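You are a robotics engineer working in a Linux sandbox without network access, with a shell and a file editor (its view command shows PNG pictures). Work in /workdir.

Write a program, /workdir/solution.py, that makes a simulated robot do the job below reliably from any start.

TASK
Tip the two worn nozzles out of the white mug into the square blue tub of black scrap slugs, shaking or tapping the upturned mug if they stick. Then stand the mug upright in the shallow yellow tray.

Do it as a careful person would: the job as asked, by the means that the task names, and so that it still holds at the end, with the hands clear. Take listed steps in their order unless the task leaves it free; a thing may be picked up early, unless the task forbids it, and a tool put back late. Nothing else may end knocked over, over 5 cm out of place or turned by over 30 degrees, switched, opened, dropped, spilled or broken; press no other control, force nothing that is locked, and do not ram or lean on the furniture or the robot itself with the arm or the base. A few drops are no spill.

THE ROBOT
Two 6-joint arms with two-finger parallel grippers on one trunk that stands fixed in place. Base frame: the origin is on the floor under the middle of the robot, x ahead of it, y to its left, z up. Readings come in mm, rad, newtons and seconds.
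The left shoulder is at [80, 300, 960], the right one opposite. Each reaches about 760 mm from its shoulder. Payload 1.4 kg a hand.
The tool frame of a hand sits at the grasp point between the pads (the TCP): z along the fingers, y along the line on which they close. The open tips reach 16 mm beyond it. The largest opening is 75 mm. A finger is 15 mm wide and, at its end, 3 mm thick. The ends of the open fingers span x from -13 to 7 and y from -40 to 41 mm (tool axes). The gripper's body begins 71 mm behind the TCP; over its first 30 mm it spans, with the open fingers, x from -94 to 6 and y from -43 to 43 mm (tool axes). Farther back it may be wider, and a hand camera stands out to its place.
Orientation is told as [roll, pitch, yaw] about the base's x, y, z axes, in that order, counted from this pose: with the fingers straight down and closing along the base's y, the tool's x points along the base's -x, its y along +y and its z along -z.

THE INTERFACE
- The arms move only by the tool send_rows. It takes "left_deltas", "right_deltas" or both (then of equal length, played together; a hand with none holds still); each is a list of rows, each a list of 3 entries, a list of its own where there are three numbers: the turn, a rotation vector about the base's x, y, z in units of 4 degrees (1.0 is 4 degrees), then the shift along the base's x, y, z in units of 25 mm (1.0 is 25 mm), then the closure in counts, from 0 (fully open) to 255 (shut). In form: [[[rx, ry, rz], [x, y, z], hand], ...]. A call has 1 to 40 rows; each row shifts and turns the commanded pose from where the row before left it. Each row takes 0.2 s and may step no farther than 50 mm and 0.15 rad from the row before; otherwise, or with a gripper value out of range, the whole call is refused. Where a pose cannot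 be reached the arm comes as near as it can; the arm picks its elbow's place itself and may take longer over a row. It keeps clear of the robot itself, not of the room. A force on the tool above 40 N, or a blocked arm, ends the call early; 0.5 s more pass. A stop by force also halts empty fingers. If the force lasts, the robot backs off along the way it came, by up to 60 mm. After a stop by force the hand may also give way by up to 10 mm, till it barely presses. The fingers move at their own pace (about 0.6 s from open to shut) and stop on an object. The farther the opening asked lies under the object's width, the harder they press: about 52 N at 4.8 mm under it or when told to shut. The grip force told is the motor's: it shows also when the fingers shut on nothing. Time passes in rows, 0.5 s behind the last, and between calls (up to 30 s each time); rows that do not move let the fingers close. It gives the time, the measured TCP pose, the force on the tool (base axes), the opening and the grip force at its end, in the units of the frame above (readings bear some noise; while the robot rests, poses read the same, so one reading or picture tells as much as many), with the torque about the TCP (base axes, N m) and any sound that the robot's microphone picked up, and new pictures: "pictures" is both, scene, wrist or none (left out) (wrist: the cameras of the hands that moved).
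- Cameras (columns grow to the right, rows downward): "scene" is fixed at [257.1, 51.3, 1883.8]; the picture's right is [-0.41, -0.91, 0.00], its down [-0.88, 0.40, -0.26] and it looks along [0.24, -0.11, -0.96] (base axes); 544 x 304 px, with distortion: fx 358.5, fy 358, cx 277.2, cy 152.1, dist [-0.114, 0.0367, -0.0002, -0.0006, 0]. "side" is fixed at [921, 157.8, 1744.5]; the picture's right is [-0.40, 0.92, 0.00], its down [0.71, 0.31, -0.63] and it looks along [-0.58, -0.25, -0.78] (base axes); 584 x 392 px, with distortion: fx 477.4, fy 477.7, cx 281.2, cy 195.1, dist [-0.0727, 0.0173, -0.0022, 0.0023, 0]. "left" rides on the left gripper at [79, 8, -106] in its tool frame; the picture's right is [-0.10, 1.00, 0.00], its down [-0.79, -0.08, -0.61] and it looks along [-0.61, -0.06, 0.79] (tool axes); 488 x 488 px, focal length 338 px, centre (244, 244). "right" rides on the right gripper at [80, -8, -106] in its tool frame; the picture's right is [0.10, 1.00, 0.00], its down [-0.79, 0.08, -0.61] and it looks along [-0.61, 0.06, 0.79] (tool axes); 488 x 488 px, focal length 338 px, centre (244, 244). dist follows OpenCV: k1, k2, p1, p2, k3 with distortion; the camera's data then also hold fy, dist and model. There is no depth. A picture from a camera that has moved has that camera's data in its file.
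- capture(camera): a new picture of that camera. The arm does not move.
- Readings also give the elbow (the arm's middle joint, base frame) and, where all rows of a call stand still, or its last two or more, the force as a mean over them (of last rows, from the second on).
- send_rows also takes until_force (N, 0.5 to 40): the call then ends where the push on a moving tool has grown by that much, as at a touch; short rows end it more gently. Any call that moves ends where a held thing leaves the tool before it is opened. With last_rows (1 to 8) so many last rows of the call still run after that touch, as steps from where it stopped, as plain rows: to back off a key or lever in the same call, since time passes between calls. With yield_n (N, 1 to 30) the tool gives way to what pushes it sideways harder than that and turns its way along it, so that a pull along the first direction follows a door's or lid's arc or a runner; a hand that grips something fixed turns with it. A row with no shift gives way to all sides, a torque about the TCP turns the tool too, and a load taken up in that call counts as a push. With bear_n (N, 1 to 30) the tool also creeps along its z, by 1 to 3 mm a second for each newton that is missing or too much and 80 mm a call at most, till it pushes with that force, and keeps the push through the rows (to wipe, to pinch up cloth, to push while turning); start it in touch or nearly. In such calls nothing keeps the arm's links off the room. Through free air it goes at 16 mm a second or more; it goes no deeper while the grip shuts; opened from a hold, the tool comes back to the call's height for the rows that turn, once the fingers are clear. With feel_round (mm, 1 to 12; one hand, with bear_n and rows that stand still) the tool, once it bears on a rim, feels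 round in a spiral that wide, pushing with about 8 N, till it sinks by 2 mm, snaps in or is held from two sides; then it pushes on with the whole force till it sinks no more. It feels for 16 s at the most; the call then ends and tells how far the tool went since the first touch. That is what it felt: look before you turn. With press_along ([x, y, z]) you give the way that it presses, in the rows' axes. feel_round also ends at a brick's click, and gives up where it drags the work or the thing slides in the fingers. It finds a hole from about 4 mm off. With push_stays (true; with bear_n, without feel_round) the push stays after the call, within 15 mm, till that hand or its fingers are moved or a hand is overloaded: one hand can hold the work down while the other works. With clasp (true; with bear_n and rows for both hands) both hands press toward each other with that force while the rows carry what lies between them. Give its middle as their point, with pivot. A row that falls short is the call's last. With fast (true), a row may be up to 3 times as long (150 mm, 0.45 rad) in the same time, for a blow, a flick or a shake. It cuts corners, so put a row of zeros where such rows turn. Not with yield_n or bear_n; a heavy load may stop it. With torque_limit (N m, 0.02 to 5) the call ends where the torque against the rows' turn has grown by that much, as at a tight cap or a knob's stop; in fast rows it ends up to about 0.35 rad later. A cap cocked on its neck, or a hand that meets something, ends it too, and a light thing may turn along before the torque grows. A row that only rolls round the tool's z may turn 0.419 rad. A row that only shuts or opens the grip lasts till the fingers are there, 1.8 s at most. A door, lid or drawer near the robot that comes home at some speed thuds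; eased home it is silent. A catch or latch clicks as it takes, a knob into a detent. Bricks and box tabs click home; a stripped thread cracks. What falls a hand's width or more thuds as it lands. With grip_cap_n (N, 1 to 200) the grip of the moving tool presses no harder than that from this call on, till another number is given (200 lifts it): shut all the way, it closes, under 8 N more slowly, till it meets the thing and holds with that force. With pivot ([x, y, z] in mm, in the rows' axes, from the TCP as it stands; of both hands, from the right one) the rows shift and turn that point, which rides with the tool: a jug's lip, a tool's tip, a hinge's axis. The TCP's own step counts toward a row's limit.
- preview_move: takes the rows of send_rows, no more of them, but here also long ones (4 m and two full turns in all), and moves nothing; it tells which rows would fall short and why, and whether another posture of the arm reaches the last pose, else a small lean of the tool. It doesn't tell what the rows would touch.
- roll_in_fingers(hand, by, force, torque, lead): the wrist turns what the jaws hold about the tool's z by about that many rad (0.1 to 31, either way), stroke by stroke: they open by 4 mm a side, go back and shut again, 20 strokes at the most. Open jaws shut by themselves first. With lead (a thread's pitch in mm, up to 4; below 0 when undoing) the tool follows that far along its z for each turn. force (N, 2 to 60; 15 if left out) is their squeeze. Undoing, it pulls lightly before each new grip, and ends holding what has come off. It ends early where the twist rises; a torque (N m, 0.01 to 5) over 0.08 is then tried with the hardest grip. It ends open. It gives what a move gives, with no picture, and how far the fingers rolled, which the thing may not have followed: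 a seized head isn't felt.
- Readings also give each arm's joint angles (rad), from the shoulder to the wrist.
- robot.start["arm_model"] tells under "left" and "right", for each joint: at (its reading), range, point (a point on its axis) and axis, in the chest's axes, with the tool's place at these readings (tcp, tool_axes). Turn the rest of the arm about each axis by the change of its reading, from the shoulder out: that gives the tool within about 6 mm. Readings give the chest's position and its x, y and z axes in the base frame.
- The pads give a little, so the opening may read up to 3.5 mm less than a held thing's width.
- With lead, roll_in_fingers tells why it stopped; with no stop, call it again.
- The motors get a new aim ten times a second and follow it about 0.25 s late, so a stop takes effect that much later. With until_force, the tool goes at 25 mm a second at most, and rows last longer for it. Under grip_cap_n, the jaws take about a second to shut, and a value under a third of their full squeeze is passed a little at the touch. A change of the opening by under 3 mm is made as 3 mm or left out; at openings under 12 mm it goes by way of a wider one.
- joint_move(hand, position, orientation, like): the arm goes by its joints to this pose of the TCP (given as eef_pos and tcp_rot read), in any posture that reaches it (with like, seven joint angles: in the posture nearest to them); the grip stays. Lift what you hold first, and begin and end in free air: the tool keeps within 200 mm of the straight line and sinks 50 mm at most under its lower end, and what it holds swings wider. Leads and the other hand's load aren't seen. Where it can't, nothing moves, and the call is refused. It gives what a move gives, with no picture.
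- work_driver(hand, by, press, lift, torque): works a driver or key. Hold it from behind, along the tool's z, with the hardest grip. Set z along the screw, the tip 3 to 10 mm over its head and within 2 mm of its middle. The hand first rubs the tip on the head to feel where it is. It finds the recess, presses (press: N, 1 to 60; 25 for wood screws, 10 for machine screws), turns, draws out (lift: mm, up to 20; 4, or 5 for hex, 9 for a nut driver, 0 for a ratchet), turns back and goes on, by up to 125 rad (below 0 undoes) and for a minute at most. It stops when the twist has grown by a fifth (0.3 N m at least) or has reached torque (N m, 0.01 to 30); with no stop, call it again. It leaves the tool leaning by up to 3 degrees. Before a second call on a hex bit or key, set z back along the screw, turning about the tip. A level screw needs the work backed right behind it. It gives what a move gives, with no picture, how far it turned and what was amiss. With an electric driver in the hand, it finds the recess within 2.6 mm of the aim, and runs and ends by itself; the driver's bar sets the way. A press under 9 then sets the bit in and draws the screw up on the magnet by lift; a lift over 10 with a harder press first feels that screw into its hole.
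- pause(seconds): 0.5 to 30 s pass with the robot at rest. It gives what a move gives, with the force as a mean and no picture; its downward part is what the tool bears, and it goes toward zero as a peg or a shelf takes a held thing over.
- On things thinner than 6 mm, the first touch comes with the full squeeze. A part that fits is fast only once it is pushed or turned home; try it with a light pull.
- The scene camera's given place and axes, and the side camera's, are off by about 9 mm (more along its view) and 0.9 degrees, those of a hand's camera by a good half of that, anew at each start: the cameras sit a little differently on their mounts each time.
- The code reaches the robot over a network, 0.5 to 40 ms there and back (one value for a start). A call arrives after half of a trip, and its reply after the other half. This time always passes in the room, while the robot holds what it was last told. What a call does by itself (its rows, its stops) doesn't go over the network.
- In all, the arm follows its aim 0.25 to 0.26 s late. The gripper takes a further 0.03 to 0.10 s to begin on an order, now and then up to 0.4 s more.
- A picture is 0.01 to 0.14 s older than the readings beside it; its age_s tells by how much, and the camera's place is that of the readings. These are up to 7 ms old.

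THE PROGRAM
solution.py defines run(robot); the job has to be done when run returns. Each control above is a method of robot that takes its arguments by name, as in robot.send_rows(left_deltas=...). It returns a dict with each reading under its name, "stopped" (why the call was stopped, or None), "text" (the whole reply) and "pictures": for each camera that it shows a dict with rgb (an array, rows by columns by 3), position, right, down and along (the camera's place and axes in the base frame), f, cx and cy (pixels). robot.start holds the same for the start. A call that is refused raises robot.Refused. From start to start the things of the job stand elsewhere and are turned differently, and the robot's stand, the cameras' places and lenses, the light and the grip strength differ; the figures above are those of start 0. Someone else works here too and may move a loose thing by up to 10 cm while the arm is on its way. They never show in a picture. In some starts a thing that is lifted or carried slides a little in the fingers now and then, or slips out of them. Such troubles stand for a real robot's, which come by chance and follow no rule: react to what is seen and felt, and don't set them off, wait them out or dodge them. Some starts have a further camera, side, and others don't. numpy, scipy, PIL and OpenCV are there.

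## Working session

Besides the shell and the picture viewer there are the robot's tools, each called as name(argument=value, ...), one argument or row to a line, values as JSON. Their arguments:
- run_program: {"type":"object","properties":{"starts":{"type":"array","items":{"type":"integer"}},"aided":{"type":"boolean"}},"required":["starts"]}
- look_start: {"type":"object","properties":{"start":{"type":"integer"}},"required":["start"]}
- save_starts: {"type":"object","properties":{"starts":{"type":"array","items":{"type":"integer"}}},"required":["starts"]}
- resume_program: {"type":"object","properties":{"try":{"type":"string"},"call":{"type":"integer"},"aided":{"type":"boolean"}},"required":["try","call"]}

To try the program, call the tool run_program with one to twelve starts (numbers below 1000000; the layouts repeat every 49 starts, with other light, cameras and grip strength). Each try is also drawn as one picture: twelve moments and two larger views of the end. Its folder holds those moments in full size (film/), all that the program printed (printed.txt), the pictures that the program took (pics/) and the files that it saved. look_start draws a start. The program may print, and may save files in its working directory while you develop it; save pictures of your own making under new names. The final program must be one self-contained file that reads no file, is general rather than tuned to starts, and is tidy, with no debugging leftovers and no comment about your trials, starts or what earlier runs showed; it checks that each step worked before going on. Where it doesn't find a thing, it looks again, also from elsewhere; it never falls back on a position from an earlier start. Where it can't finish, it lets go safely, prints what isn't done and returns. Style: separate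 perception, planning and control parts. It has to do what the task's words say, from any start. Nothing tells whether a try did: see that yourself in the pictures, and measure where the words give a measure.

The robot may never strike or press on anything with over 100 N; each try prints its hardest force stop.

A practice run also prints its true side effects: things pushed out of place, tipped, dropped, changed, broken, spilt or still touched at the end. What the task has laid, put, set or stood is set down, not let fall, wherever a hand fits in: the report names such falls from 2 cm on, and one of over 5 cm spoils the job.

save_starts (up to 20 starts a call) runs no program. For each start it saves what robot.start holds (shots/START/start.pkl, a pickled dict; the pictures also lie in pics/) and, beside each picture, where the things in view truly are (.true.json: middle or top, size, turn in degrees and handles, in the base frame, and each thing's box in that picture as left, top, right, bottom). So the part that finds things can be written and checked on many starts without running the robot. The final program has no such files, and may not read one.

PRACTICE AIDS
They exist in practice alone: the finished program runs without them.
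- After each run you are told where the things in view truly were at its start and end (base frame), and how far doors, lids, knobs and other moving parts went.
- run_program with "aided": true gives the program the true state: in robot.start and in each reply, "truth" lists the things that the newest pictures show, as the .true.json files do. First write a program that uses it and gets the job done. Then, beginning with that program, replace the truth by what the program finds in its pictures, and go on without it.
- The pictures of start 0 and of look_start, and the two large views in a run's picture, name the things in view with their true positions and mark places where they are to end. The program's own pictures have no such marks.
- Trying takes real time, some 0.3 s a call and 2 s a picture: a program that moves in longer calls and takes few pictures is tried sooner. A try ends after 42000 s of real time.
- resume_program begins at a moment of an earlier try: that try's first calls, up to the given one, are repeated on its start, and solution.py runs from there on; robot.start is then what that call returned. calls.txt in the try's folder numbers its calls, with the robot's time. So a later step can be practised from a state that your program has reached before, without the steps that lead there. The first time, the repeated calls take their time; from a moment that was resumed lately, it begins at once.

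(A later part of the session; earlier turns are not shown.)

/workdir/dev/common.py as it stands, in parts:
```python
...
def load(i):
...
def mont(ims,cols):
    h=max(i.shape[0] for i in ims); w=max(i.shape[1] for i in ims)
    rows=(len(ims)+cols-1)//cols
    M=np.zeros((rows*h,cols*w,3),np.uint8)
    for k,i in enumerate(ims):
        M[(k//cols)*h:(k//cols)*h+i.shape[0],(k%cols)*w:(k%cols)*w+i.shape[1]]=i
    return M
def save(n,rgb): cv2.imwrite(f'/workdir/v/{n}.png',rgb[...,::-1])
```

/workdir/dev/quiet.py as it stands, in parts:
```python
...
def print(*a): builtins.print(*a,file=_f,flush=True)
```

View /workdir/v/m.png

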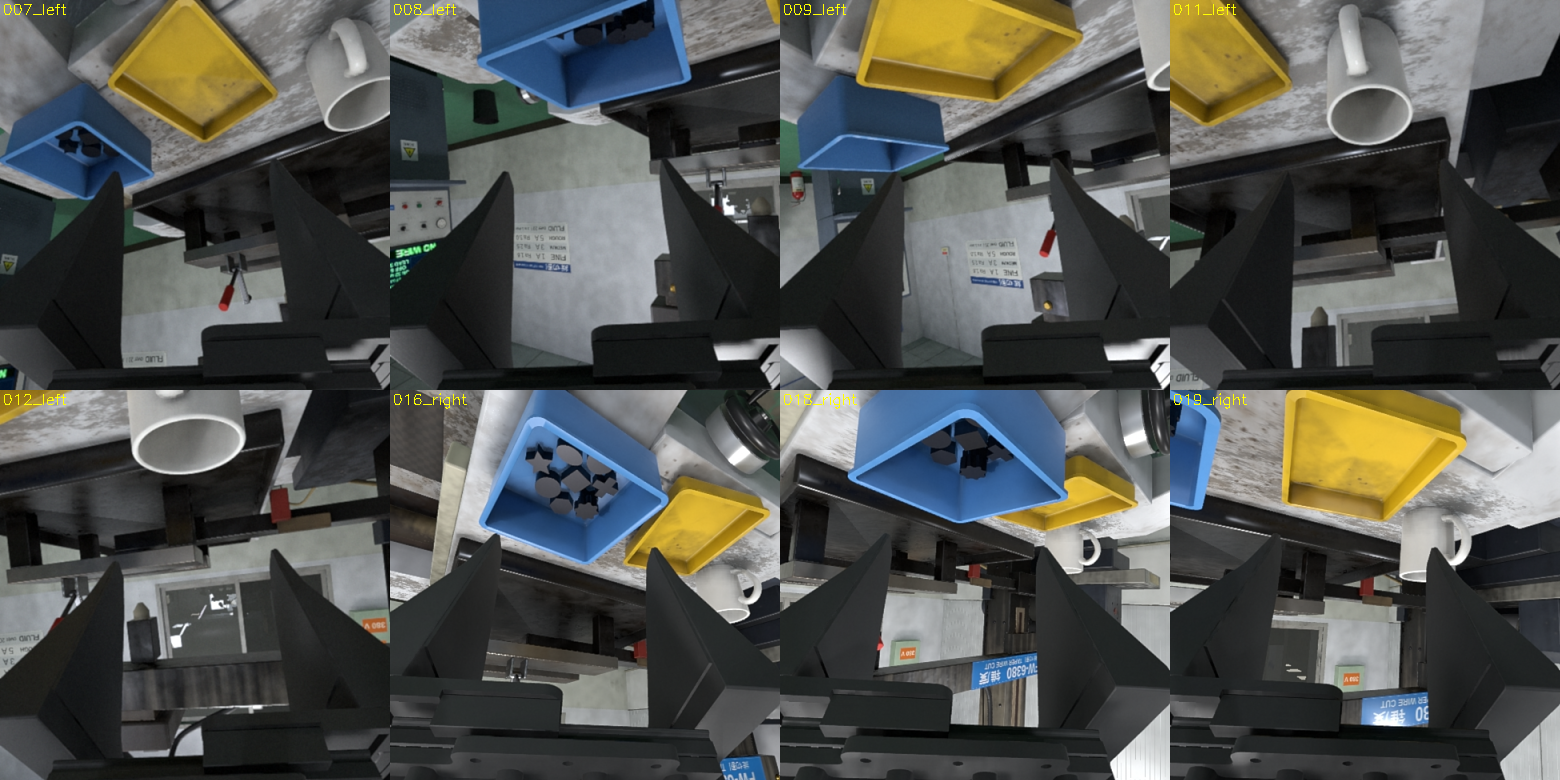

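```bash
cd /workdir; ls; ls dev runs; cat dev/common.py dev/kin.py dev/quiet.py dev/m.py
```

```text
dev
pics
runs
shots
solution.py
start0
v
dev:
a.py
b.py
c.py
common.py
d.py
e.py
f.py
g.py
kin.py
lib0.py
m.py
mk.sh
quiet.py
x1.py
x2.py
y1.py
y2.py
y3.py

runs:
003_start0
004_start0
005_start1
005_start2
006_start10
006_start15
006_start24
006_start3
006_start33
006_start4
006_start6
006_start8
007_start33
008_start1
008_start33
009_start19
009_start33
009_start8
import pickle, json, numpy as np, glob, os, cv2
def load(i):
    s=pickle.load(open(f'/workdir/shots/{i}/start.pkl','rb'))
    T={}
    for f in glob.glob(f'/workdir/shots/{i}/pics/*.true.json'):
        for t in json.load(open(f))['things']:
            T.setdefault(t['name'],[])
            if not any(u.get('centre')==t.get('centre') and u.get('top')==t.get('top') for u in T[t['name']]):
                T[t['name']].append(t)
    return s,T
def mont(ims,cols):
    h=max(i.shape[0] for i in ims); w=max(i.shape[1] for i in ims)
    rows=(len(ims)+cols-1)//cols
    M=np.zeros((rows*h,cols*w,3),np.uint8)
    for k,i in enumerate(ims):
        M[(k//cols)*h:(k//cols)*h+i.shape[0],(k%cols)*w:(k%cols)*w+i.shape[1]]=i
    return M
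def save(n,rgb): cv2.imwrite(f'/workdir/v/{n}.png',rgb[...,::-1])
import numpy as np
from scipy.spatial.transform import Rotation as Rot
R0=np.diag([-1.,1.,-1.])
def rv(v): return Rot.from_rotvec(v).as_matrix()
def axrot(a,t):
    K=np.array([[0,-a[2],a[1]],[a[2],0,-a[0]],[-a[1],a[0],0]])
    return np.eye(3)+np.sin(t)*K+(1-np.cos(t))*K@K
class Kin:
    def __init__(s,start,side):
        m=start['arm_model'][side]; keep=[0,1,3,4,5,6]
        c=np.array(start['chest position'])
        s.at=np.array(m['at'])[keep]; s.rng=np.array(m['range'])[keep]
        s.pt=np.array(m['point'])[keep]+c; s.ax=np.array(m['axis'])[keep]; s.ax/=np.linalg.norm(s.ax,axis=1)[:,None]
        s.tcp=np.array(m['tcp'])+c; s.R=Rot.from_matrix(np.array(m['tool_axes']).T).as_matrix()
    def fk(s,q,full=False):
        R=np.eye(3); t=np.zeros(3); P=[];A=[]
        for i in range(6):
            P.append(R@s.pt[i]+t); A.append(R@s.ax[i])
            Ri=axrot(s.ax[i],q[i]-s.at[i])
            t=t+R@(s.pt[i]-Ri@s.pt[i]); R=R@Ri
        if full: return R@s.tcp+t,R@s.R,np.array(P),np.array(A)
        return R@s.tcp+t,R@s.R
    def ik(s,p,R,q,n=40):
        q=np.array(q,float)
        for _ in range(n):
            pp,RR,P,A=s.fk(q,True)
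            e=np.r_[p-pp,200*Rot.from_matrix(R@RR.T).as_rotvec()]
            if np.abs(e).max()<0.05: break
            J=np.r_[np.cross(A,pp-P).T,200*A.T]
            dq=np.linalg.solve(J.T@J+25*np.eye(6),J.T@e)
            q=np.clip(q+dq*min(1,0.4/np.abs(dq).max()),s.rng[:,0],s.rng[:,1])
        return q,np.abs(e).max()
def pitched(a,yaw=0): return rv([0,0,yaw])@rv([0,-(np.pi/2-a),0])@R0
import builtins
_f=open('dbg.txt','w')
def print(*a): builtins.print(*a,file=_f,flush=True)
import sys
from common import *
d=glob.glob(f'/workdir/runs/{sys.argv[1]}*')[0]; cols=int(sys.argv[2]); sc=float(sys.argv[3])
fs=[]
for pat in sys.argv[4:]: fs+=sorted(glob.glob(f'{d}/{pat}'))
ims=[]
for f in fs:
    im=cv2.imread(f)[...,::-1].copy(); im=cv2.resize(im,None,fx=sc,fy=sc,interpolation=cv2.INTER_AREA if sc<1 else cv2.INTER_CUBIC); cv2.putText(im,os.path.basename(f)[:-4],(2,14),0,0.5,(255,255,0),1); ims.append(im)
save('m',mont(ims,cols))
```

```bash
cd /workdir; cat dev/y2.py; echo ------; cat dev/y3.py | tail -80
```

```text
import numpy as np, pickle, itertools
KP=np.array([80,80,80,10,10,10.])
def rot_of(rpy): return Rot.from_euler('xyz',rpy).as_matrix()@R0
LOG=[]
class Arm:
    def __init__(s,robot,side):
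        s.r=robot; s.side=side; s.K=Kin(robot.start,side); s.last=robot.start
        s.p,s.R=s.meas(); s.g=0; s.qw=s.q(); s.trim=np.zeros(6); s.W=0; s.com=np.zeros(3); s.qc=s.q()
    def meas(s): return np.array(s.last[s.side+'_eef_pos']),rot_of(s.last[s.side+'_tcp_rot'])
    def q(s): return np.array(s.last[s.side+'_joint angles'])[[0,1,3,4,5,6]]
    def sag(s,q):
        p,R,P,A=s.K.fk(q,True); return np.cross(A,p+R@s.com-P)[:,2]*1e-3/KP
    def follow(s,qs,g=None,W=None,speed=1.,hold=0,tag='',raw=False,**kw):
        if g is not None: s.g=g
        W=s.W if W is None else W
        qc=[s.qc]+[np.clip(q+s.sag(q)*(s.W+(W-s.W)*(i+1)/len(qs))+s.trim,s.K.rng[:,0]+.02,s.K.rng[:,1]-.02) for i,q in enumerate(qs)]
        s.W=W; s.qw=qs[-1]
        if raw: Q=qc[1:]
        else:
            qc=np.array(qc); 
            fine=np.array([a+(b-a)*k/6 for a,b in zip(qc,qc[1:]) for k in range(6)]+[qc[-1]])
            P=[s.K.fk(q) for q in fine]
            c=np.r_[0,np.cumsum([max(np.linalg.norm(a[0]-b[0])/40,Rot.from_matrix(a[1]@b[1].T).magnitude()/.13,np.abs(u-v).max()/.2,1e-6) for a,b,u,v in zip(P,P[1:],fine,fine[1:])])]
            n=int(np.ceil(c[-1]/speed))+2
            w=np.minimum(np.minimum(np.arange(1,n+1),np.arange(n,0,-1)),2.); t=np.cumsum(w)/w.sum()*c[-1]
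            Q=np.array([np.interp(t,c,fine[:,j]) for j in range(6)]).T
        Q=list(Q)+[Q[-1]]*hold
        rows=[]
        for q in Q:
            p,R=s.K.fk(q)
            rows.append([(np.degrees(Rot.from_matrix(R@s.R.T).as_rotvec())/4).tolist(),((p-s.p)/25).tolist(),int(s.g)]); s.p,s.R=p,R
        s.qc=Q[-1]
        for i in range(0,len(rows),40):
            k=dict(kw)
            if i+40<len(rows): k.pop('pictures',None)
            s.last=s.r.send_rows(**{s.side+'_deltas':rows[i:i+40]},**k)
            LOG.append(dict(tag=tag,side=s.side,qc=s.qc,qw=s.qw,W=s.W,com=s.com,rep={a:b for a,b in s.last.items() if a!='pictures'}))
            s.report(tag)
        return s.last
    def report(s,tag):
        p,R=s.meas(); L=s.last; pw,Rw=s.K.fk(s.qw)
        x=[l for l in L['text'].split('\n') if not l.startswith(('left_','right_','chest','clock','truth')) and 'joints allow' not in l]
        print(tag,s.side[0],'t',L['clock'],'at',p.round(),'err',(p-pw).round(),np.degrees(Rot.from_matrix(R@Rw.T).as_rotvec()).round(1),'gap',L[s.side+'_finger_gap'],L['stopped'] or '',x or '')
        T=[t for t in L.get('truth',[]) if t['name'] in('mug','flush nozzle')]
        if T and L.get('pictures'): print('      ',' | '.join(f"{t['name'][-3:]} {t['centre']} y{t['yaw']} t{t['tilt']}"+(f" h{(R.T@(np.array(t['handles'][0])-p)).round()}" if t['name']=='mug' else '') for t in T).replace('.0',''))
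    def line(s,p,R,q=None):
        q=s.qw if q is None else q
        p0,R0_=s.K.fk(q); w=Rot.from_matrix(R@R0_.T).as_rotvec(); n=int(max(1,np.linalg.norm(p-p0)/20,np.linalg.norm(w)/.1)); out=[]
        for k in range(1,n+1):
            q,e=s.K.ik(p0+(p-p0)*k/n,rv(w*k/n)@R0_,q); out.append(q)
        if e>2: print('IK',e)
        return out
    def go(s,p,R,**kw): return s.follow(s.line(np.array(p,float),R),**kw)
    def fix(s,**kw):
        s.trim=s.trim+(s.qw-s.q()); return s.follow([s.qw],**kw)
def truth(rep,name): return [t for t in rep['truth'] if t['name']==name]
HAND=np.array([[x,y,z] for x in(-94,6) for y in(-50,50) for z in(-71,-100)]+[[95,8,-115],[-115,0,-166],[-10,0,-166],[0,0,16],[-90,0,-50]],float)
def pour_pose(K,q,Rm,tm,tub,floor):
    q=q.copy()
    for it in range(30):
        p,R,P,A=K.fk(q,True); u=R@Rm[:,2]; base=p+R@tm
        d=np.array([0,0,-1.])+u[2]*u; d/=np.linalg.norm(d)+0.1
        lip=base+95*u+39*d
        low=min((p+HAND@R.T)[:,2].min(),base[2]+min(0,95*u[2])-39*np.hypot(*u[:2]))
        e=np.r_[tub[:2]-u[:2]*25-lip[:2],floor-low]
        if np.abs(e).max()<.5: break
        J=np.cross(A[:3],lip-P[:3]).T
        dq=np.linalg.solve(J.T@J+100*np.eye(3),J.T@e); q[:3]=np.clip(q[:3]+dq*min(1,.3/np.abs(dq).max()),K.rng[:3,0]+.3,K.rng[:3,1]-.1)
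    return q,np.abs(e).max(),np.degrees(np.arccos(u[2])),lip
def run(robot):
    try: job(robot)
    finally: pickle.dump(LOG,open('log.pkl','wb'))

def job(robot):
    L=Arm(robot,'left'); Rr=Arm(robot,'right'); K=L.K
    Rr.go(Rr.p+[0,0,100],Rr.R); Rr.go([300,-450,1020],pitched(1.2,0),tag='park')
    L.go(L.p+[0,0,100],L.R,tag='up')
    m=truth(robot.start,'mug')[0]; b=np.array(m['centre'])+[19,0,0]; b[2]=860
    yaw=np.arctan2(b[1]+37-300,b[0]-60); a=np.radians(32); Rg=pitched(a,yaw); f=np.array([np.cos(yaw),np.sin(yaw),0]); n=np.array([-f[1],f[0],0])
    g=b+36*n+4*f+[0,0,88]
    L.go(g-60*f+[0,0,70],Rg,tag='pre',g=130,pictures='wrist')
    L.go(g-10*f+[0,0,40],Rg,tag='pre',pictures='wrist')
    L.go(g,Rg,speed=.4,tag='in',pictures='wrist')
    L.follow([L.qw],g=255,hold=3,tag='shut',pictures='both')
    Rm=Rg.T@rv([0,0,0]); tm=Rg.T@(b-g); L.com=tm+Rm@[-4,0,42]; L.trim*=0
    L.follow([L.qw],W=3.5,speed=.2,tag='bear')
    rep=L.go(g+[0,0,40],Rg,speed=.4,tag='lift',pictures='both')
    rep=L.go(g+[0,0,100],Rg,speed=.4,tag='lift',pictures='both')
    if rep['left_finger_gap']<1: return
    tub=np.array(truth(robot.start,'slug tub')[0]['centre'])
    best=None
    for q4,q5 in itertools.product(range(0,71,10),range(100,161,5)):
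        q,e,tilt,lip=pour_pose(K,np.radians([50,50,60,q4,q5,-114]),Rm,tm,tub,955)
        if e<1 and (best is None or tilt-.15*lip[2]>best[0]): best=(tilt-.15*lip[2],q,tilt,lip)
    qe=best[1]; print('end',np.degrees(qe).round(),best[2:])
    Ru=pitched(a,-0.6); qs,_=K.ik(np.r_[tub[:2],955]-Ru@tm,Ru,L.qw)
    path=[]; q=qs; tl=[]
    for s in np.linspace(0,1,25):
        q=q.copy(); q[3:]=qs[3:]+(qe[3:]-qs[3:])*s
        q,e,tilt,lip=pour_pose(K,q,Rm,tm,tub,955); path.append(q); tl.append(tilt)
        if e>1: print('pour e',s,e)
    L.go(*K.fk(path[0]),tag='over',pictures='both')
    k=[int(np.searchsorted(tl,t)) for t in (0,95,110,120,999)]
    for i,j in zip(k,k[1:]):
        if j>i: L.follow(path[i:j],speed=.6,hold=2,tag='pour%d'%tl[min(j,25)-1],pictures='both')
    robot.capture(camera='side')
    L.follow(path[::-1],tag='back',pictures='both')
------
        s.W=W; s.qw=qs[-1]
        if raw: Q=qc[1:]
        else:
            qc=np.array(qc); 
            fine=np.array([a+(b-a)*k/6 for a,b in zip(qc,qc[1:]) for k in range(6)]+[qc[-1]])
            P=[s.K.fk(q) for q in fine]
            c=np.r_[0,np.cumsum([max(np.linalg.norm(a[0]-b[0])/40,Rot.from_matrix(a[1]@b[1].T).magnitude()/.13,np.abs(u-v).max()/.2,1e-6) for a,b,u,v in zip(P,P[1:],fine,fine[1:])])]
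            n=int(np.ceil(c[-1]/speed))+2
            w=np.minimum(np.minimum(np.arange(1,n+1),np.arange(n,0,-1)),2.); t=np.cumsum(w)/w.sum()*c[-1]
            Q=np.array([np.interp(t,c,fine[:,j]) for j in range(6)]).T
        Q=list(Q)+[Q[-1]]*hold
        rows=[]
        for q in Q:
            p,R=s.K.fk(q)
            rows.append([(np.degrees(Rot.from_matrix(R@s.R.T).as_rotvec())/4).tolist(),((p-s.p)/25).tolist(),int(s.g)]); s.p,s.R=p,R
        s.qc=Q[-1]
        for i in range(0,len(rows),40):
            k=dict(kw)
            if i+40<len(rows): k.pop('pictures',None)
            s.last=s.r.send_rows(**{s.side+'_deltas':rows[i:i+40]},**k)
            LOG.append(dict(tag=tag,side=s.side,qc=s.qc,qw=s.qw,W=s.W,com=s.com,rep={a:b for a,b in s.last.items() if a!='pictures'}))
            s.report(tag)
        return s.last
    def report(s,tag):
        p,R=s.meas(); L=s.last; pw,Rw=s.K.fk(s.qw)
        x=[l for l in L['text'].split('\n') if not l.startswith(('left_','right_','chest','clock','truth')) and 'joints allow' not in l]
        print(tag,s.side[0],'t',L['clock'],'at',p.round(),'err',(p-pw).round(),np.degrees(Rot.from_matrix(R@Rw.T).as_rotvec()).round(1),'gap',L[s.side+'_finger_gap'],L['stopped'] or '',x or '')
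        T=[t for t in L.get('truth',[]) if t['name'] in('mug','flush nozzle')]
        if T and L.get('pictures'): print('      ',' | '.join(f"{t['name'][-3:]} {t['centre']} y{t['yaw']} t{t['tilt']}"+(f" h{(R.T@(np.array(t['handles'][0])-p)).round()}" if t['name']=='mug' else '') for t in T).replace('.0',''))
    def line(s,p,R,q=None):
        q=s.qw if q is None else q
        p0,R0_=s.K.fk(q); w=Rot.from_matrix(R@R0_.T).as_rotvec(); n=int(max(1,np.linalg.norm(p-p0)/20,np.linalg.norm(w)/.1)); out=[]
        for k in range(1,n+1):
            q,e=s.K.ik(p0+(p-p0)*k/n,rv(w*k/n)@R0_,q); out.append(q)
        if e>2: print('IK',e)
        return out
    def go(s,p,R,**kw): return s.follow(s.line(np.array(p,float),R),**kw)
    def fix(s,**kw):
        s.trim=s.trim+(s.qw-s.q()); return s.follow([s.qw],**kw)
def truth(rep,name): return [t for t in rep['truth'] if t['name']==name]
HAND=np.array([[x,y,z] for x in(-94,6) for y in(-50,50) for z in(-71,-100)]+[[95,8,-115],[-115,0,-166],[-10,0,-166],[0,0,16],[-90,0,-50]],float)
def pour_pose(K,q,Rm,tm,tub,floor):
    q=q.copy()
    for it in range(30):
        p,R,P,A=K.fk(q,True); u=R@Rm[:,2]; base=p+R@tm
        d=np.array([0,0,-1.])+u[2]*u; d/=np.linalg.norm(d)+0.1
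        lip=base+95*u+39*d
        low=min((p+HAND@R.T)[:,2].min(),base[2]+min(0,95*u[2])-39*np.hypot(*u[:2]))
        e=np.r_[tub[:2]-u[:2]*25-lip[:2],floor-low]
        if np.abs(e).max()<.5: break
        J=np.cross(A[:3],lip-P[:3]).T
        dq=np.linalg.solve(J.T@J+100*np.eye(3),J.T@e); q[:3]=np.clip(q[:3]+dq*min(1,.3/np.abs(dq).max()),K.rng[:3,0]+.3,K.rng[:3,1]-.1)
    return q,np.abs(e).max(),np.degrees(np.arccos(u[2])),lip
def run(robot):
    try: job(robot)
    finally: pickle.dump(LOG,open('log.pkl','wb'))

def look_pose(K,target,dist,elev,off=0.3,dyaw=0):
    target=np.array(target,float); d=target-K.pt[0]; yaw=np.arctan2(d[1],d[0])+dyaw; f=np.array([np.cos(yaw),np.sin(yaw),0])
    cam=target-dist*(np.cos(elev)*f-[0,0,np.sin(elev)]); R=pitched(elev-off+np.radians(37.6),yaw)
    return cam-R@[81,0,-105],R
def job(robot):
    A={k:Arm(robot,k) for k in('left','right')}
    V=[]
    rep=robot.start
    park={}
    for k,a in A.items():
        a.go(a.p+[0,0,100],a.R); sg=1 if k=='left' else -1
        a.go([300,450*sg,1050],pitched(1.1,0),pictures='scene' if k=='right' else 'none'); park[k]=a.qw
    V.append(a.last); V.append(robot.capture(camera='side'))
    T=robot.start['truth']+a.last['truth']+V[-1]['truth']; g=lambda n:np.array([t for t in T if t['name']==n][-1]['centre'])
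    mug=g('mug')+[19,0,0]; tub=g('slug tub'); tray=g('counting tray')
    for k,a in A.items():
        for tgt,dist,el,off,dy in((tray,380,.85,.3,0),(tub,340,.8,.3,0),(tub,300,.5,.4,0.3),(tray,300,.55,.4,-.3),(mug,300,.85,.3,0),(mug+[0,0,45],220,.45,.38,0)):
            p,R=look_pose(a.K,tgt,dist,el,off,dy); q,e=a.K.ik(p,R,np.radians([0,20,90,30,90,0]),100)
            print(k,p.round(),np.degrees(q).round(),round(e,1))
            if e>1 or q[3]>1.48 or q[2]<.5: continue
            V.append(a.follow([q],pictures='wrist'))
        a.go(a.p+[0,0,50],a.R); a.follow([park[k]])
    pickle.dump((robot.start,V),open('views.pkl','wb'))
```

```bash
cd /workdir/dev; ls ../runs/009_start8 ../runs/009_start8/pics; python m.py 009_start8 4 0.7 'pics/*.png'; python - <<'E'
import pickle,numpy as np
s,V=pickle.load(open('/workdir/runs/009_start8/views.pkl','rb'))
print(s.keys()); print(V[2]['text']); 
for k,p in V[2]['pictures'].items(): print(k,{a:b for a,b in p.items() if a!='rgb'})
print(V[2]['truth'])
print(s['arm_model']['left'])
E
```

```text
../runs/009_start8:
calls.txt
dbg.txt
film
film.png
log.pkl
pics
printed.txt
solution.py
views.pkl

../runs/009_start8/pics:
000_left.json
000_left.png
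000_right.json
000_right.png
000_scene.json
000_scene.png
000_side.json
000_side.png
005_scene.json
005_scene.png
006_side.json
006_side.png
007_left.json
007_left.png
008_left.json
008_left.png
009_left.json
009_left.png
011_left.json
011_left.png
012_left.json
012_left.png
016_right.json
016_right.png
018_right.json
018_right.png
019_right.json
019_right.png
dict_keys(['stopped', 'text', 'clock', 'left_eef_pos', 'left_tcp_rot', 'left_wrist_force', 'left_moment', 'left_finger_gap', 'left_finger_force', 'left_joint angles', 'left_elbow', 'right_eef_pos', 'right_tcp_rot', 'right_wrist_force', 'right_moment', 'right_finger_gap', 'right_finger_force', 'right_joint angles', 'right_elbow', 'chest position', 'chest axes', 'truth', 'pictures', 'arm_model'])
clock: 9.7
left_eef_pos: [376.2, 150.4, 1092.2]
left_tcp_rot: [0.0, -0.37, -0.447]
left_wrist_force: [-4.6, 2.1, -4.3]
left_moment: [-0.03, -0.06, -0.09]
left_finger_gap: 75.0
left_finger_force: 0.1
left_joint angles: [0.442, 0.227, 0.0, 1.11, 1.435, 1.569, -0.005]
left_elbow: [132.0, 266.0, 1217.0]
right_eef_pos: [300.2, -450.3, 1049.2]
right_tcp_rot: [-0.002, -0.466, -0.004]
right_wrist_force: [0.9, -0.7, 2.0]
right_moment: [-0.03, 0.02, -0.05]
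right_finger_gap: 75.0
right_finger_force: 0.1
right_joint angles: [-0.632, -0.145, 0.0, 1.696, 1.203, 1.306, -0.574]
right_elbow: [45.2, -288.9, 1220.9]
left joints allow a turn about the tool's z of: [2.094, -2.094]
chest position: [-0.0, 0.0, 960.2]
chest axes: [[1.0, 0.0, 0.0], [0.0, 1.0, 0.0], [0.0, 0.0, 1.0]]
left {'position': array([ 277.7,  206.4, 1160.6]), 'right': array([0.5118, 0.8585, 0.0351]), 'down': array([ 0.4296, -0.291 ,  0.8549]), 'along': array([ 0.744 , -0.4224, -0.5176]), 'f': 337.7, 'cx': 244.0, 'cy': 244.0, 'age_s': 0.03}
[{'name': 'mug', 'centre': [552.0, 254.0, 907.0], 'size': [116.0, 78.0, 95.0], 'yaw': 180.0, 'tilt': 0, 'foot_top_z': [860.0, 955.0], 'handles': [[498.0, 254.0, 915.0]]}, {'name': 'slug tub', 'centre': [495.0, -110.0, 895.0], 'size': [150.0, 150.0, 70.0], 'yaw': 176.0, 'tilt': 0, 'foot_top_z': [860.0, 930.0]}, {'name': 'flush nozzle', 'centre': [555.0, 254.0, 877.0], 'size': [28.0, 28.0, 20.0], 'yaw': -90.0, 'tilt': 0, 'foot_top_z': [867.0, 887.0]}, {'name': 'count tray', 'top': [500.0, 91.0, 864.0], 'size': [124.0, 164.0], 'yaw': 102.0}, {'name': 'counting tray', 'centre': [500.0, 91.0, 875.0], 'size': [130.0, 170.0, 30.0], 'yaw': 102.0, 'tilt': 0, 'foot_top_z': [860.0, 890.0]}, {'name': 'wire cutter three length handwheel', 'centre': [377.0, 90.0, 787.0], 'handles': [[332.0, 90.0, 745.0]], 'moves': 'turns', 'axis': [1.0, 0.0, 0.0], 'pivot': [403.0, 90.0, 788.0], 'now': 0.0, 'shut_open': [0.0, 360.0]}, {'name': 'round slug', 'centre': [456.0, -91.0, 871.0], 'size': [32.0, 32.0, 14.0], 'yaw': 111.0, 'tilt': 0, 'foot_top_z': [864.0, 878.0]}, {'name': 'spline slug', 'centre': [518.0, -74.0, 885.0], 'size': [32.0, 32.0, 14.0], 'yaw': -123.0, 'tilt': 0, 'foot_top_z': [878.0, 892.0]}, {'name': 'square slug', 'centre': [494.0, -103.0,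 871.0], 'size': [26.0, 26.0, 14.0], 'yaw': -21.0, 'tilt': 0, 'foot_top_z': [864.0, 878.0]}, {'name': 'oval slug', 'centre': [465.0, -125.0, 871.0], 'size': [32.0, 19.0, 14.0], 'yaw': 83.0, 'tilt': 0, 'foot_top_z': [864.0, 878.0]}, {'name': 'hexagon slug', 'centre': [540.0, -100.0, 871.0], 'size': [32.0, 28.0, 14.0], 'yaw': -10.0, 'tilt': 0, 'foot_top_z': [864.0, 878.0]}, {'name': 'round slug', 'centre': [519.0, -128.0, 871.0], 'size': [32.0, 32.0, 14.0], 'yaw': -79.0, 'tilt': 0, 'foot_top_z': [864.0, 878.0]}, {'name': 'star slug', 'centre': [494.0, -150.0, 871.0], 'size': [29.0, 30.0, 14.0], 'yaw': -7.0, 'tilt': 0, 'foot_top_z': [864.0, 878.0]}]
{'at': [-0.00489, 0.4592, 0.0, 1.61042, 1.08577, 1.56556, -0.00559], 'range': [[-2.58309, 3.01942], [-1.53589, 2.05949], [0.0, 0.0], [0.03491, 3.05433], [-1.53589, 1.53589], [0.03491, 3.10669], [-2.05949, 2.05949]], 'point': [[60.0, 300.0, -40.9], [80.0, 300.1, 0.0], [80.0, 300.1, 0.0], [197.0, 300.6, 236.6], [440.9, 301.8, 172.1], [479.3, 302.0, 97.6], [439.3, 301.7, 62.8]], 'axis': [[0.0, 0.0, -1.0], [-0.0049, 1.0, 0.0], [0.0, 0.0, 0.0], [-0.0049, 1.0, 0.0], [-0.0049, 1.0, 0.0], [0.9999, 0.0049, -0.0139], [0.0139, 0.0053, 0.9999]], 'slides': [False, False, False, False, False, False, False], 'tcp': [393.5, 301.0, -67.6], 'tool_axes': [[-0.9999, 0.0007, 0.0139], [0.0006, 1.0, -0.0053], [-0.0139, -0.0053, -0.9999]]}
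```

View /workdir/v/m.png

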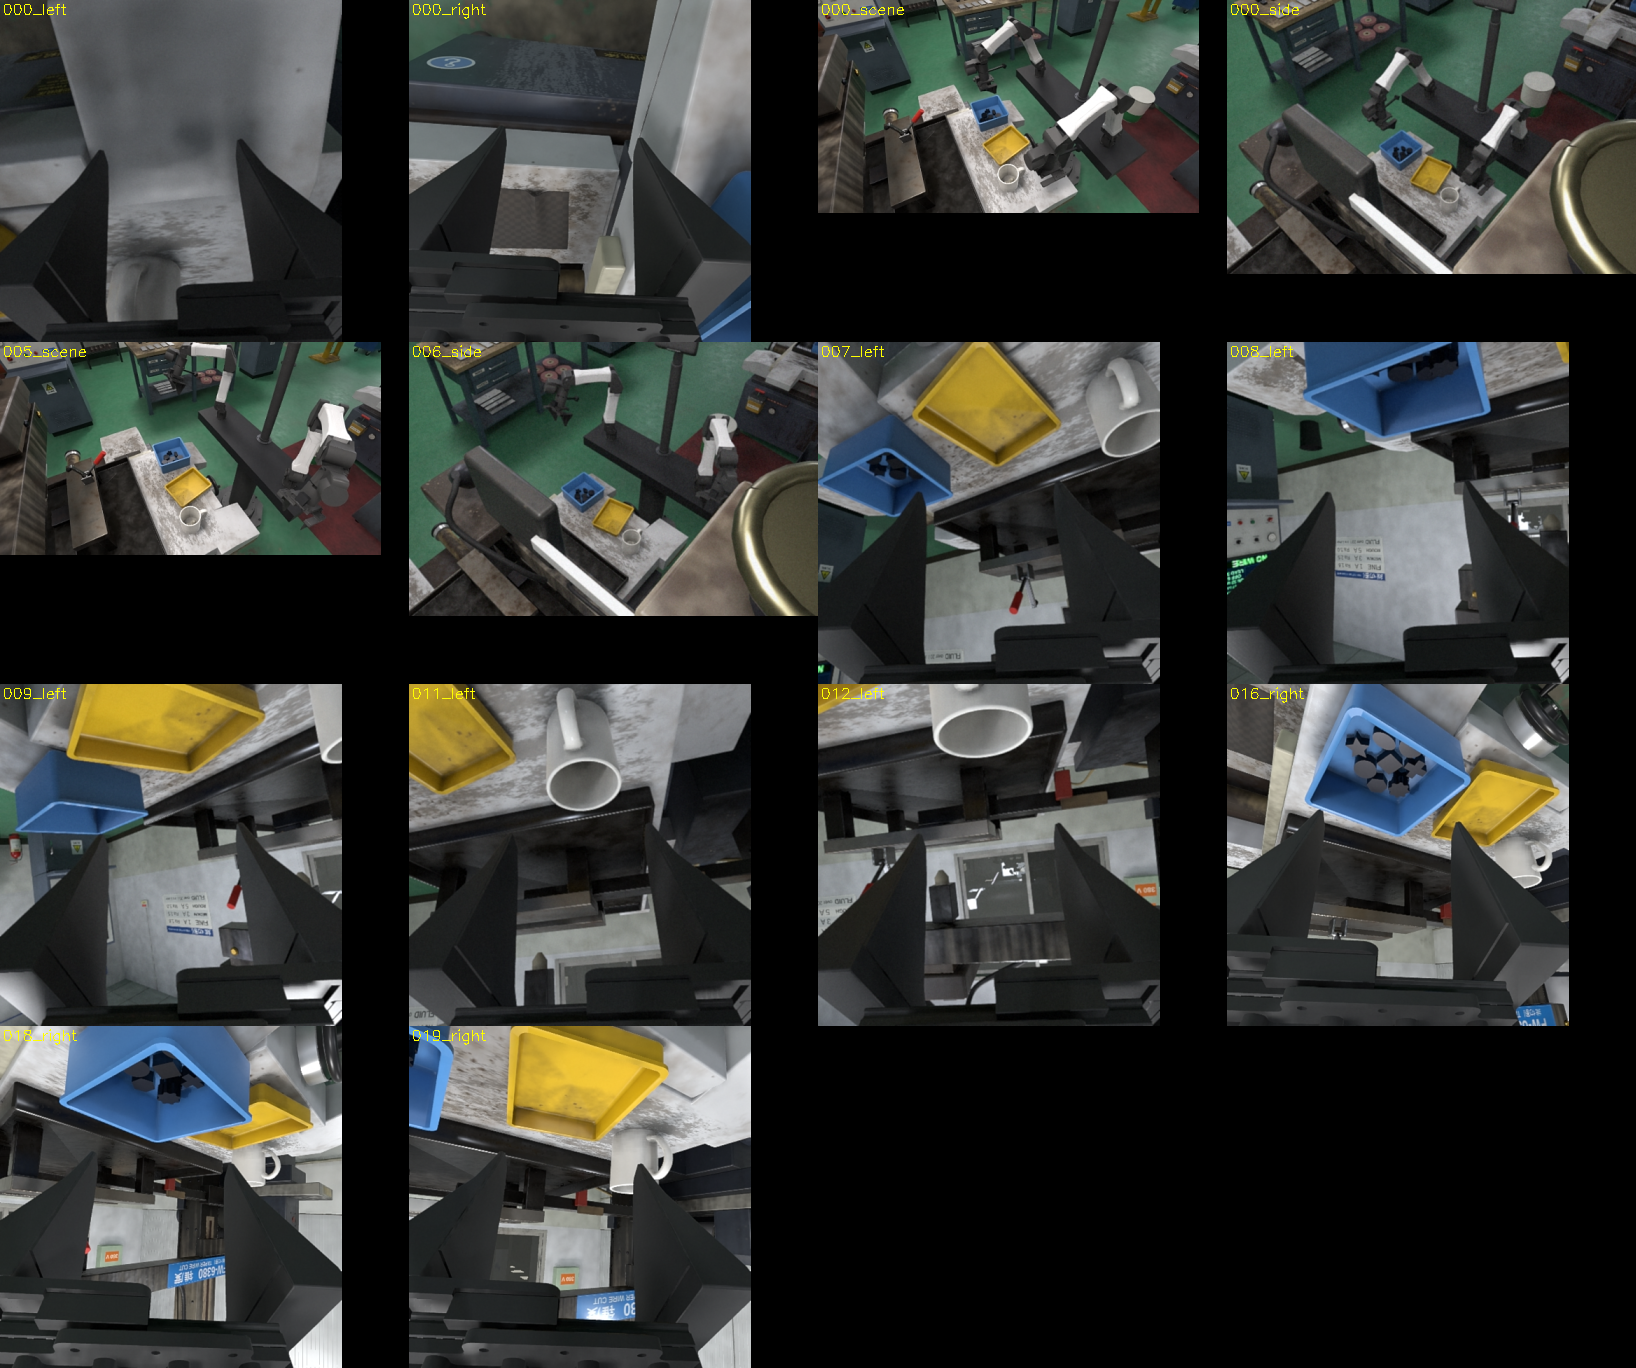

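```bash
cd /workdir/dev; python - <<'E'
from common import *
d='/workdir/runs/009_start8/pics/'
def crop(f,x,y,w,h,s): 
    im=cv2.imread(d+f)[...,::-1][y:y+h,x:x+w]; return cv2.resize(im,None,fx=s,fy=s,interpolation=cv2.INTER_CUBIC)
save('a',mont([crop('018_right.png',60,0,400,200,2),crop('019_right.png',0,0,400,200,2),crop('009_left.png',0,20,400,200,2),crop('011_left.png',80,0,400,200,2)],2))
s,T=load(0)
for k,p in s['pictures'].items(): print(k,{a:b for a,b in p.items() if a!='rgb'})
E
```

```text
scene {'position': array([ 257.1,   51.3, 1883.8]), 'right': array([-0.4116, -0.9114,  0.    ]), 'down': array([-0.879 ,  0.3969, -0.2643]), 'along': array([ 0.2409, -0.1088, -0.9644]), 'f': 358.5, 'cx': 277.2, 'cy': 152.1, 'fy': 358.0, 'dist': array([-0.114 ,  0.0367, -0.0002, -0.0006,  0.    ]), 'model': 'radial', 'age_s': 0.103}
right {'position': array([ 317.4, -311.7,  990.4]), 'right': array([-0.0961,  0.9954, -0.0081]), 'down': array([0.7859, 0.0809, 0.6131]), 'along': array([ 0.6109,  0.0526, -0.7899]), 'f': 337.7, 'cx': 244.0, 'cy': 244.0, 'age_s': 0.079}
left {'position': array([316.2, 310.2, 990. ]), 'right': array([0.0975, 0.9953, 0.0038]), 'down': array([ 0.7852, -0.0792,  0.6142]), 'along': array([ 0.6116, -0.0569, -0.7891]), 'f': 337.7, 'cx': 244.0, 'cy': 244.0, 'age_s': 0.079}
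side {'position': array([ 921. ,  157.8, 1744.5]), 'right': array([-0.4016,  0.9158,  0.    ]), 'down': array([ 0.7119,  0.3121, -0.6292]), 'along': array([-0.5762, -0.2526, -0.7773]), 'f': 477.4, 'cx': 281.2, 'cy': 195.1, 'fy': 477.7, 'dist': array([-0.0727,  0.0173, -0.0022,  0.0023,  0.    ]), 'model': 'radial', 'age_s': 0.09}
```

View /workdir/v/a.png

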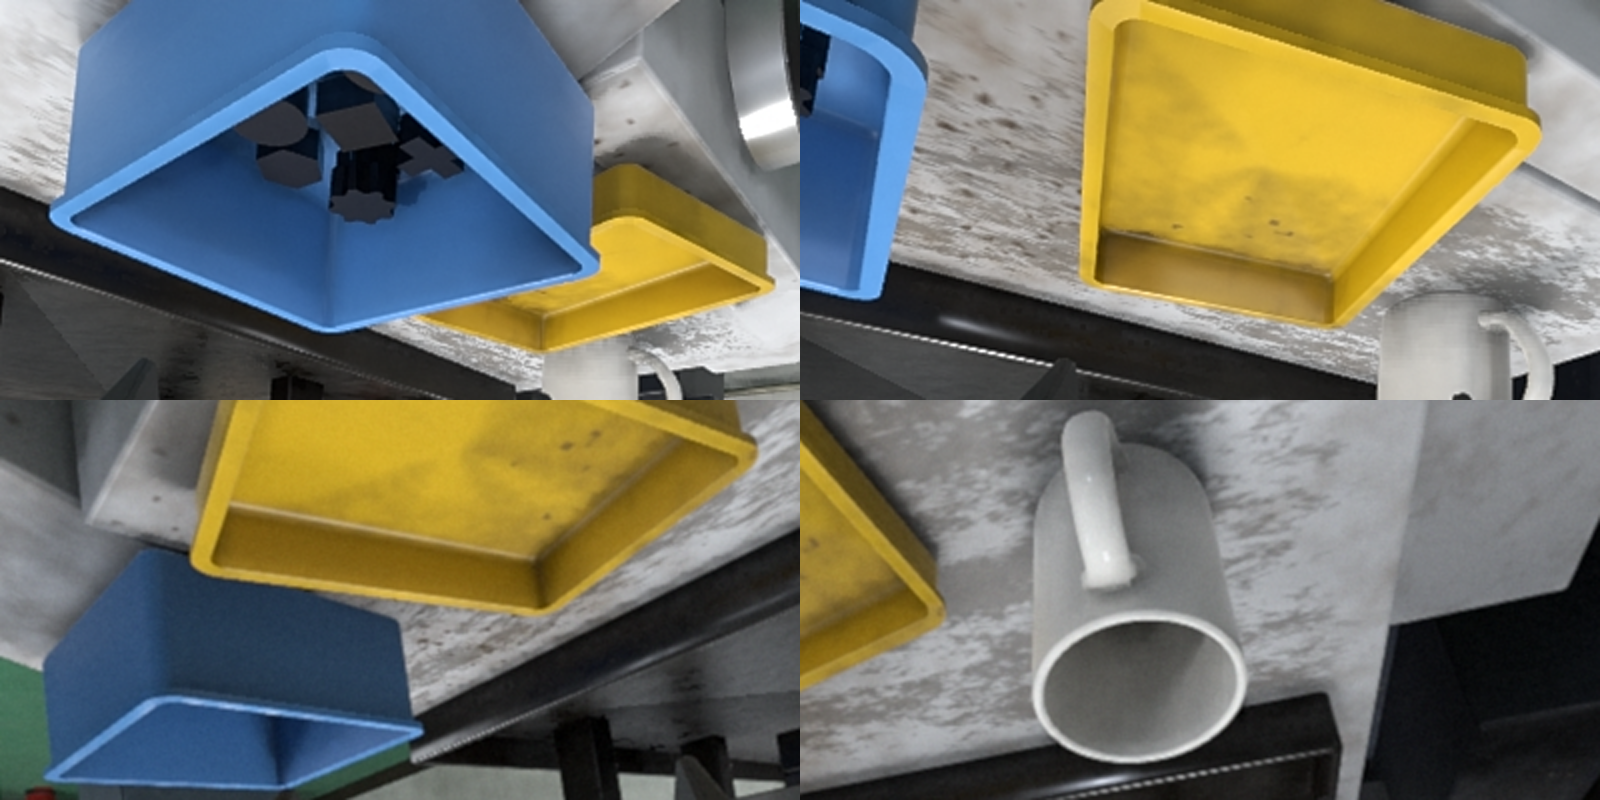

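```bash
cd /workdir/dev; cat > cam.py <<'E'
import numpy as np, cv2
class Cam:
    def __init__(s,pic):
        s.rgb=pic['rgb']; s.p=np.array(pic['position'],float)
        U,_,V=np.linalg.svd(np.array([pic['right'],pic['down'],pic['along']],float).T); s.R=U@V
        s.f=np.array([pic['f'],pic.get('fy',pic['f'])]); s.c=np.array([pic['cx'],pic['cy']]); s.k=np.array(pic.get('dist',np.zeros(5)),float)
    def project(s,X):
        Y=(np.asarray(X,float)-s.p)@s.R; x=Y[...,0]/Y[...,2]; y=Y[...,1]/Y[...,2]; r=x*x+y*y; k1,k2,p1,p2,k3=s.k
        g=1+r*(k1+r*(k2+r*k3))
        return np.stack([x*g+2*p1*x*y+p2*(r+2*x*x),y*g+p1*(r+2*y*y)+2*p2*x*y],-1)*s.f+s.c
E
python - <<'E'
from common import *
from cam import *
ims=[]; models=set()
for i in range(40):
    s,T=load(i); m=np.array(T['mug'][0]['centre'])+[19,0,0]
    for k in('scene','side'):
        models.add(s['pictures'][k].get('model'))
        c=Cam(s['pictures'][k]); u=c.project(m).round().astype(int)
        P=cv2.copyMakeBorder(c.rgb,60,60,60,60,0)
        im=P[max(0,u[1]+60-32):u[1]+60+32,max(0,u[0]+60-32):u[0]+60+32]
        if im.shape[:2]!=(64,64): im=np.zeros((64,64,3),np.uint8)
        im=cv2.resize(im,None,fx=2.2,fy=2.2,interpolation=cv2.INTER_CUBIC); cv2.putText(im,str(i),(1,12),0,.45,(255,255,0),1); ims.append(im)
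save('a',mont(ims,10)); print(models)
E
```

```text
{'radial'}
```

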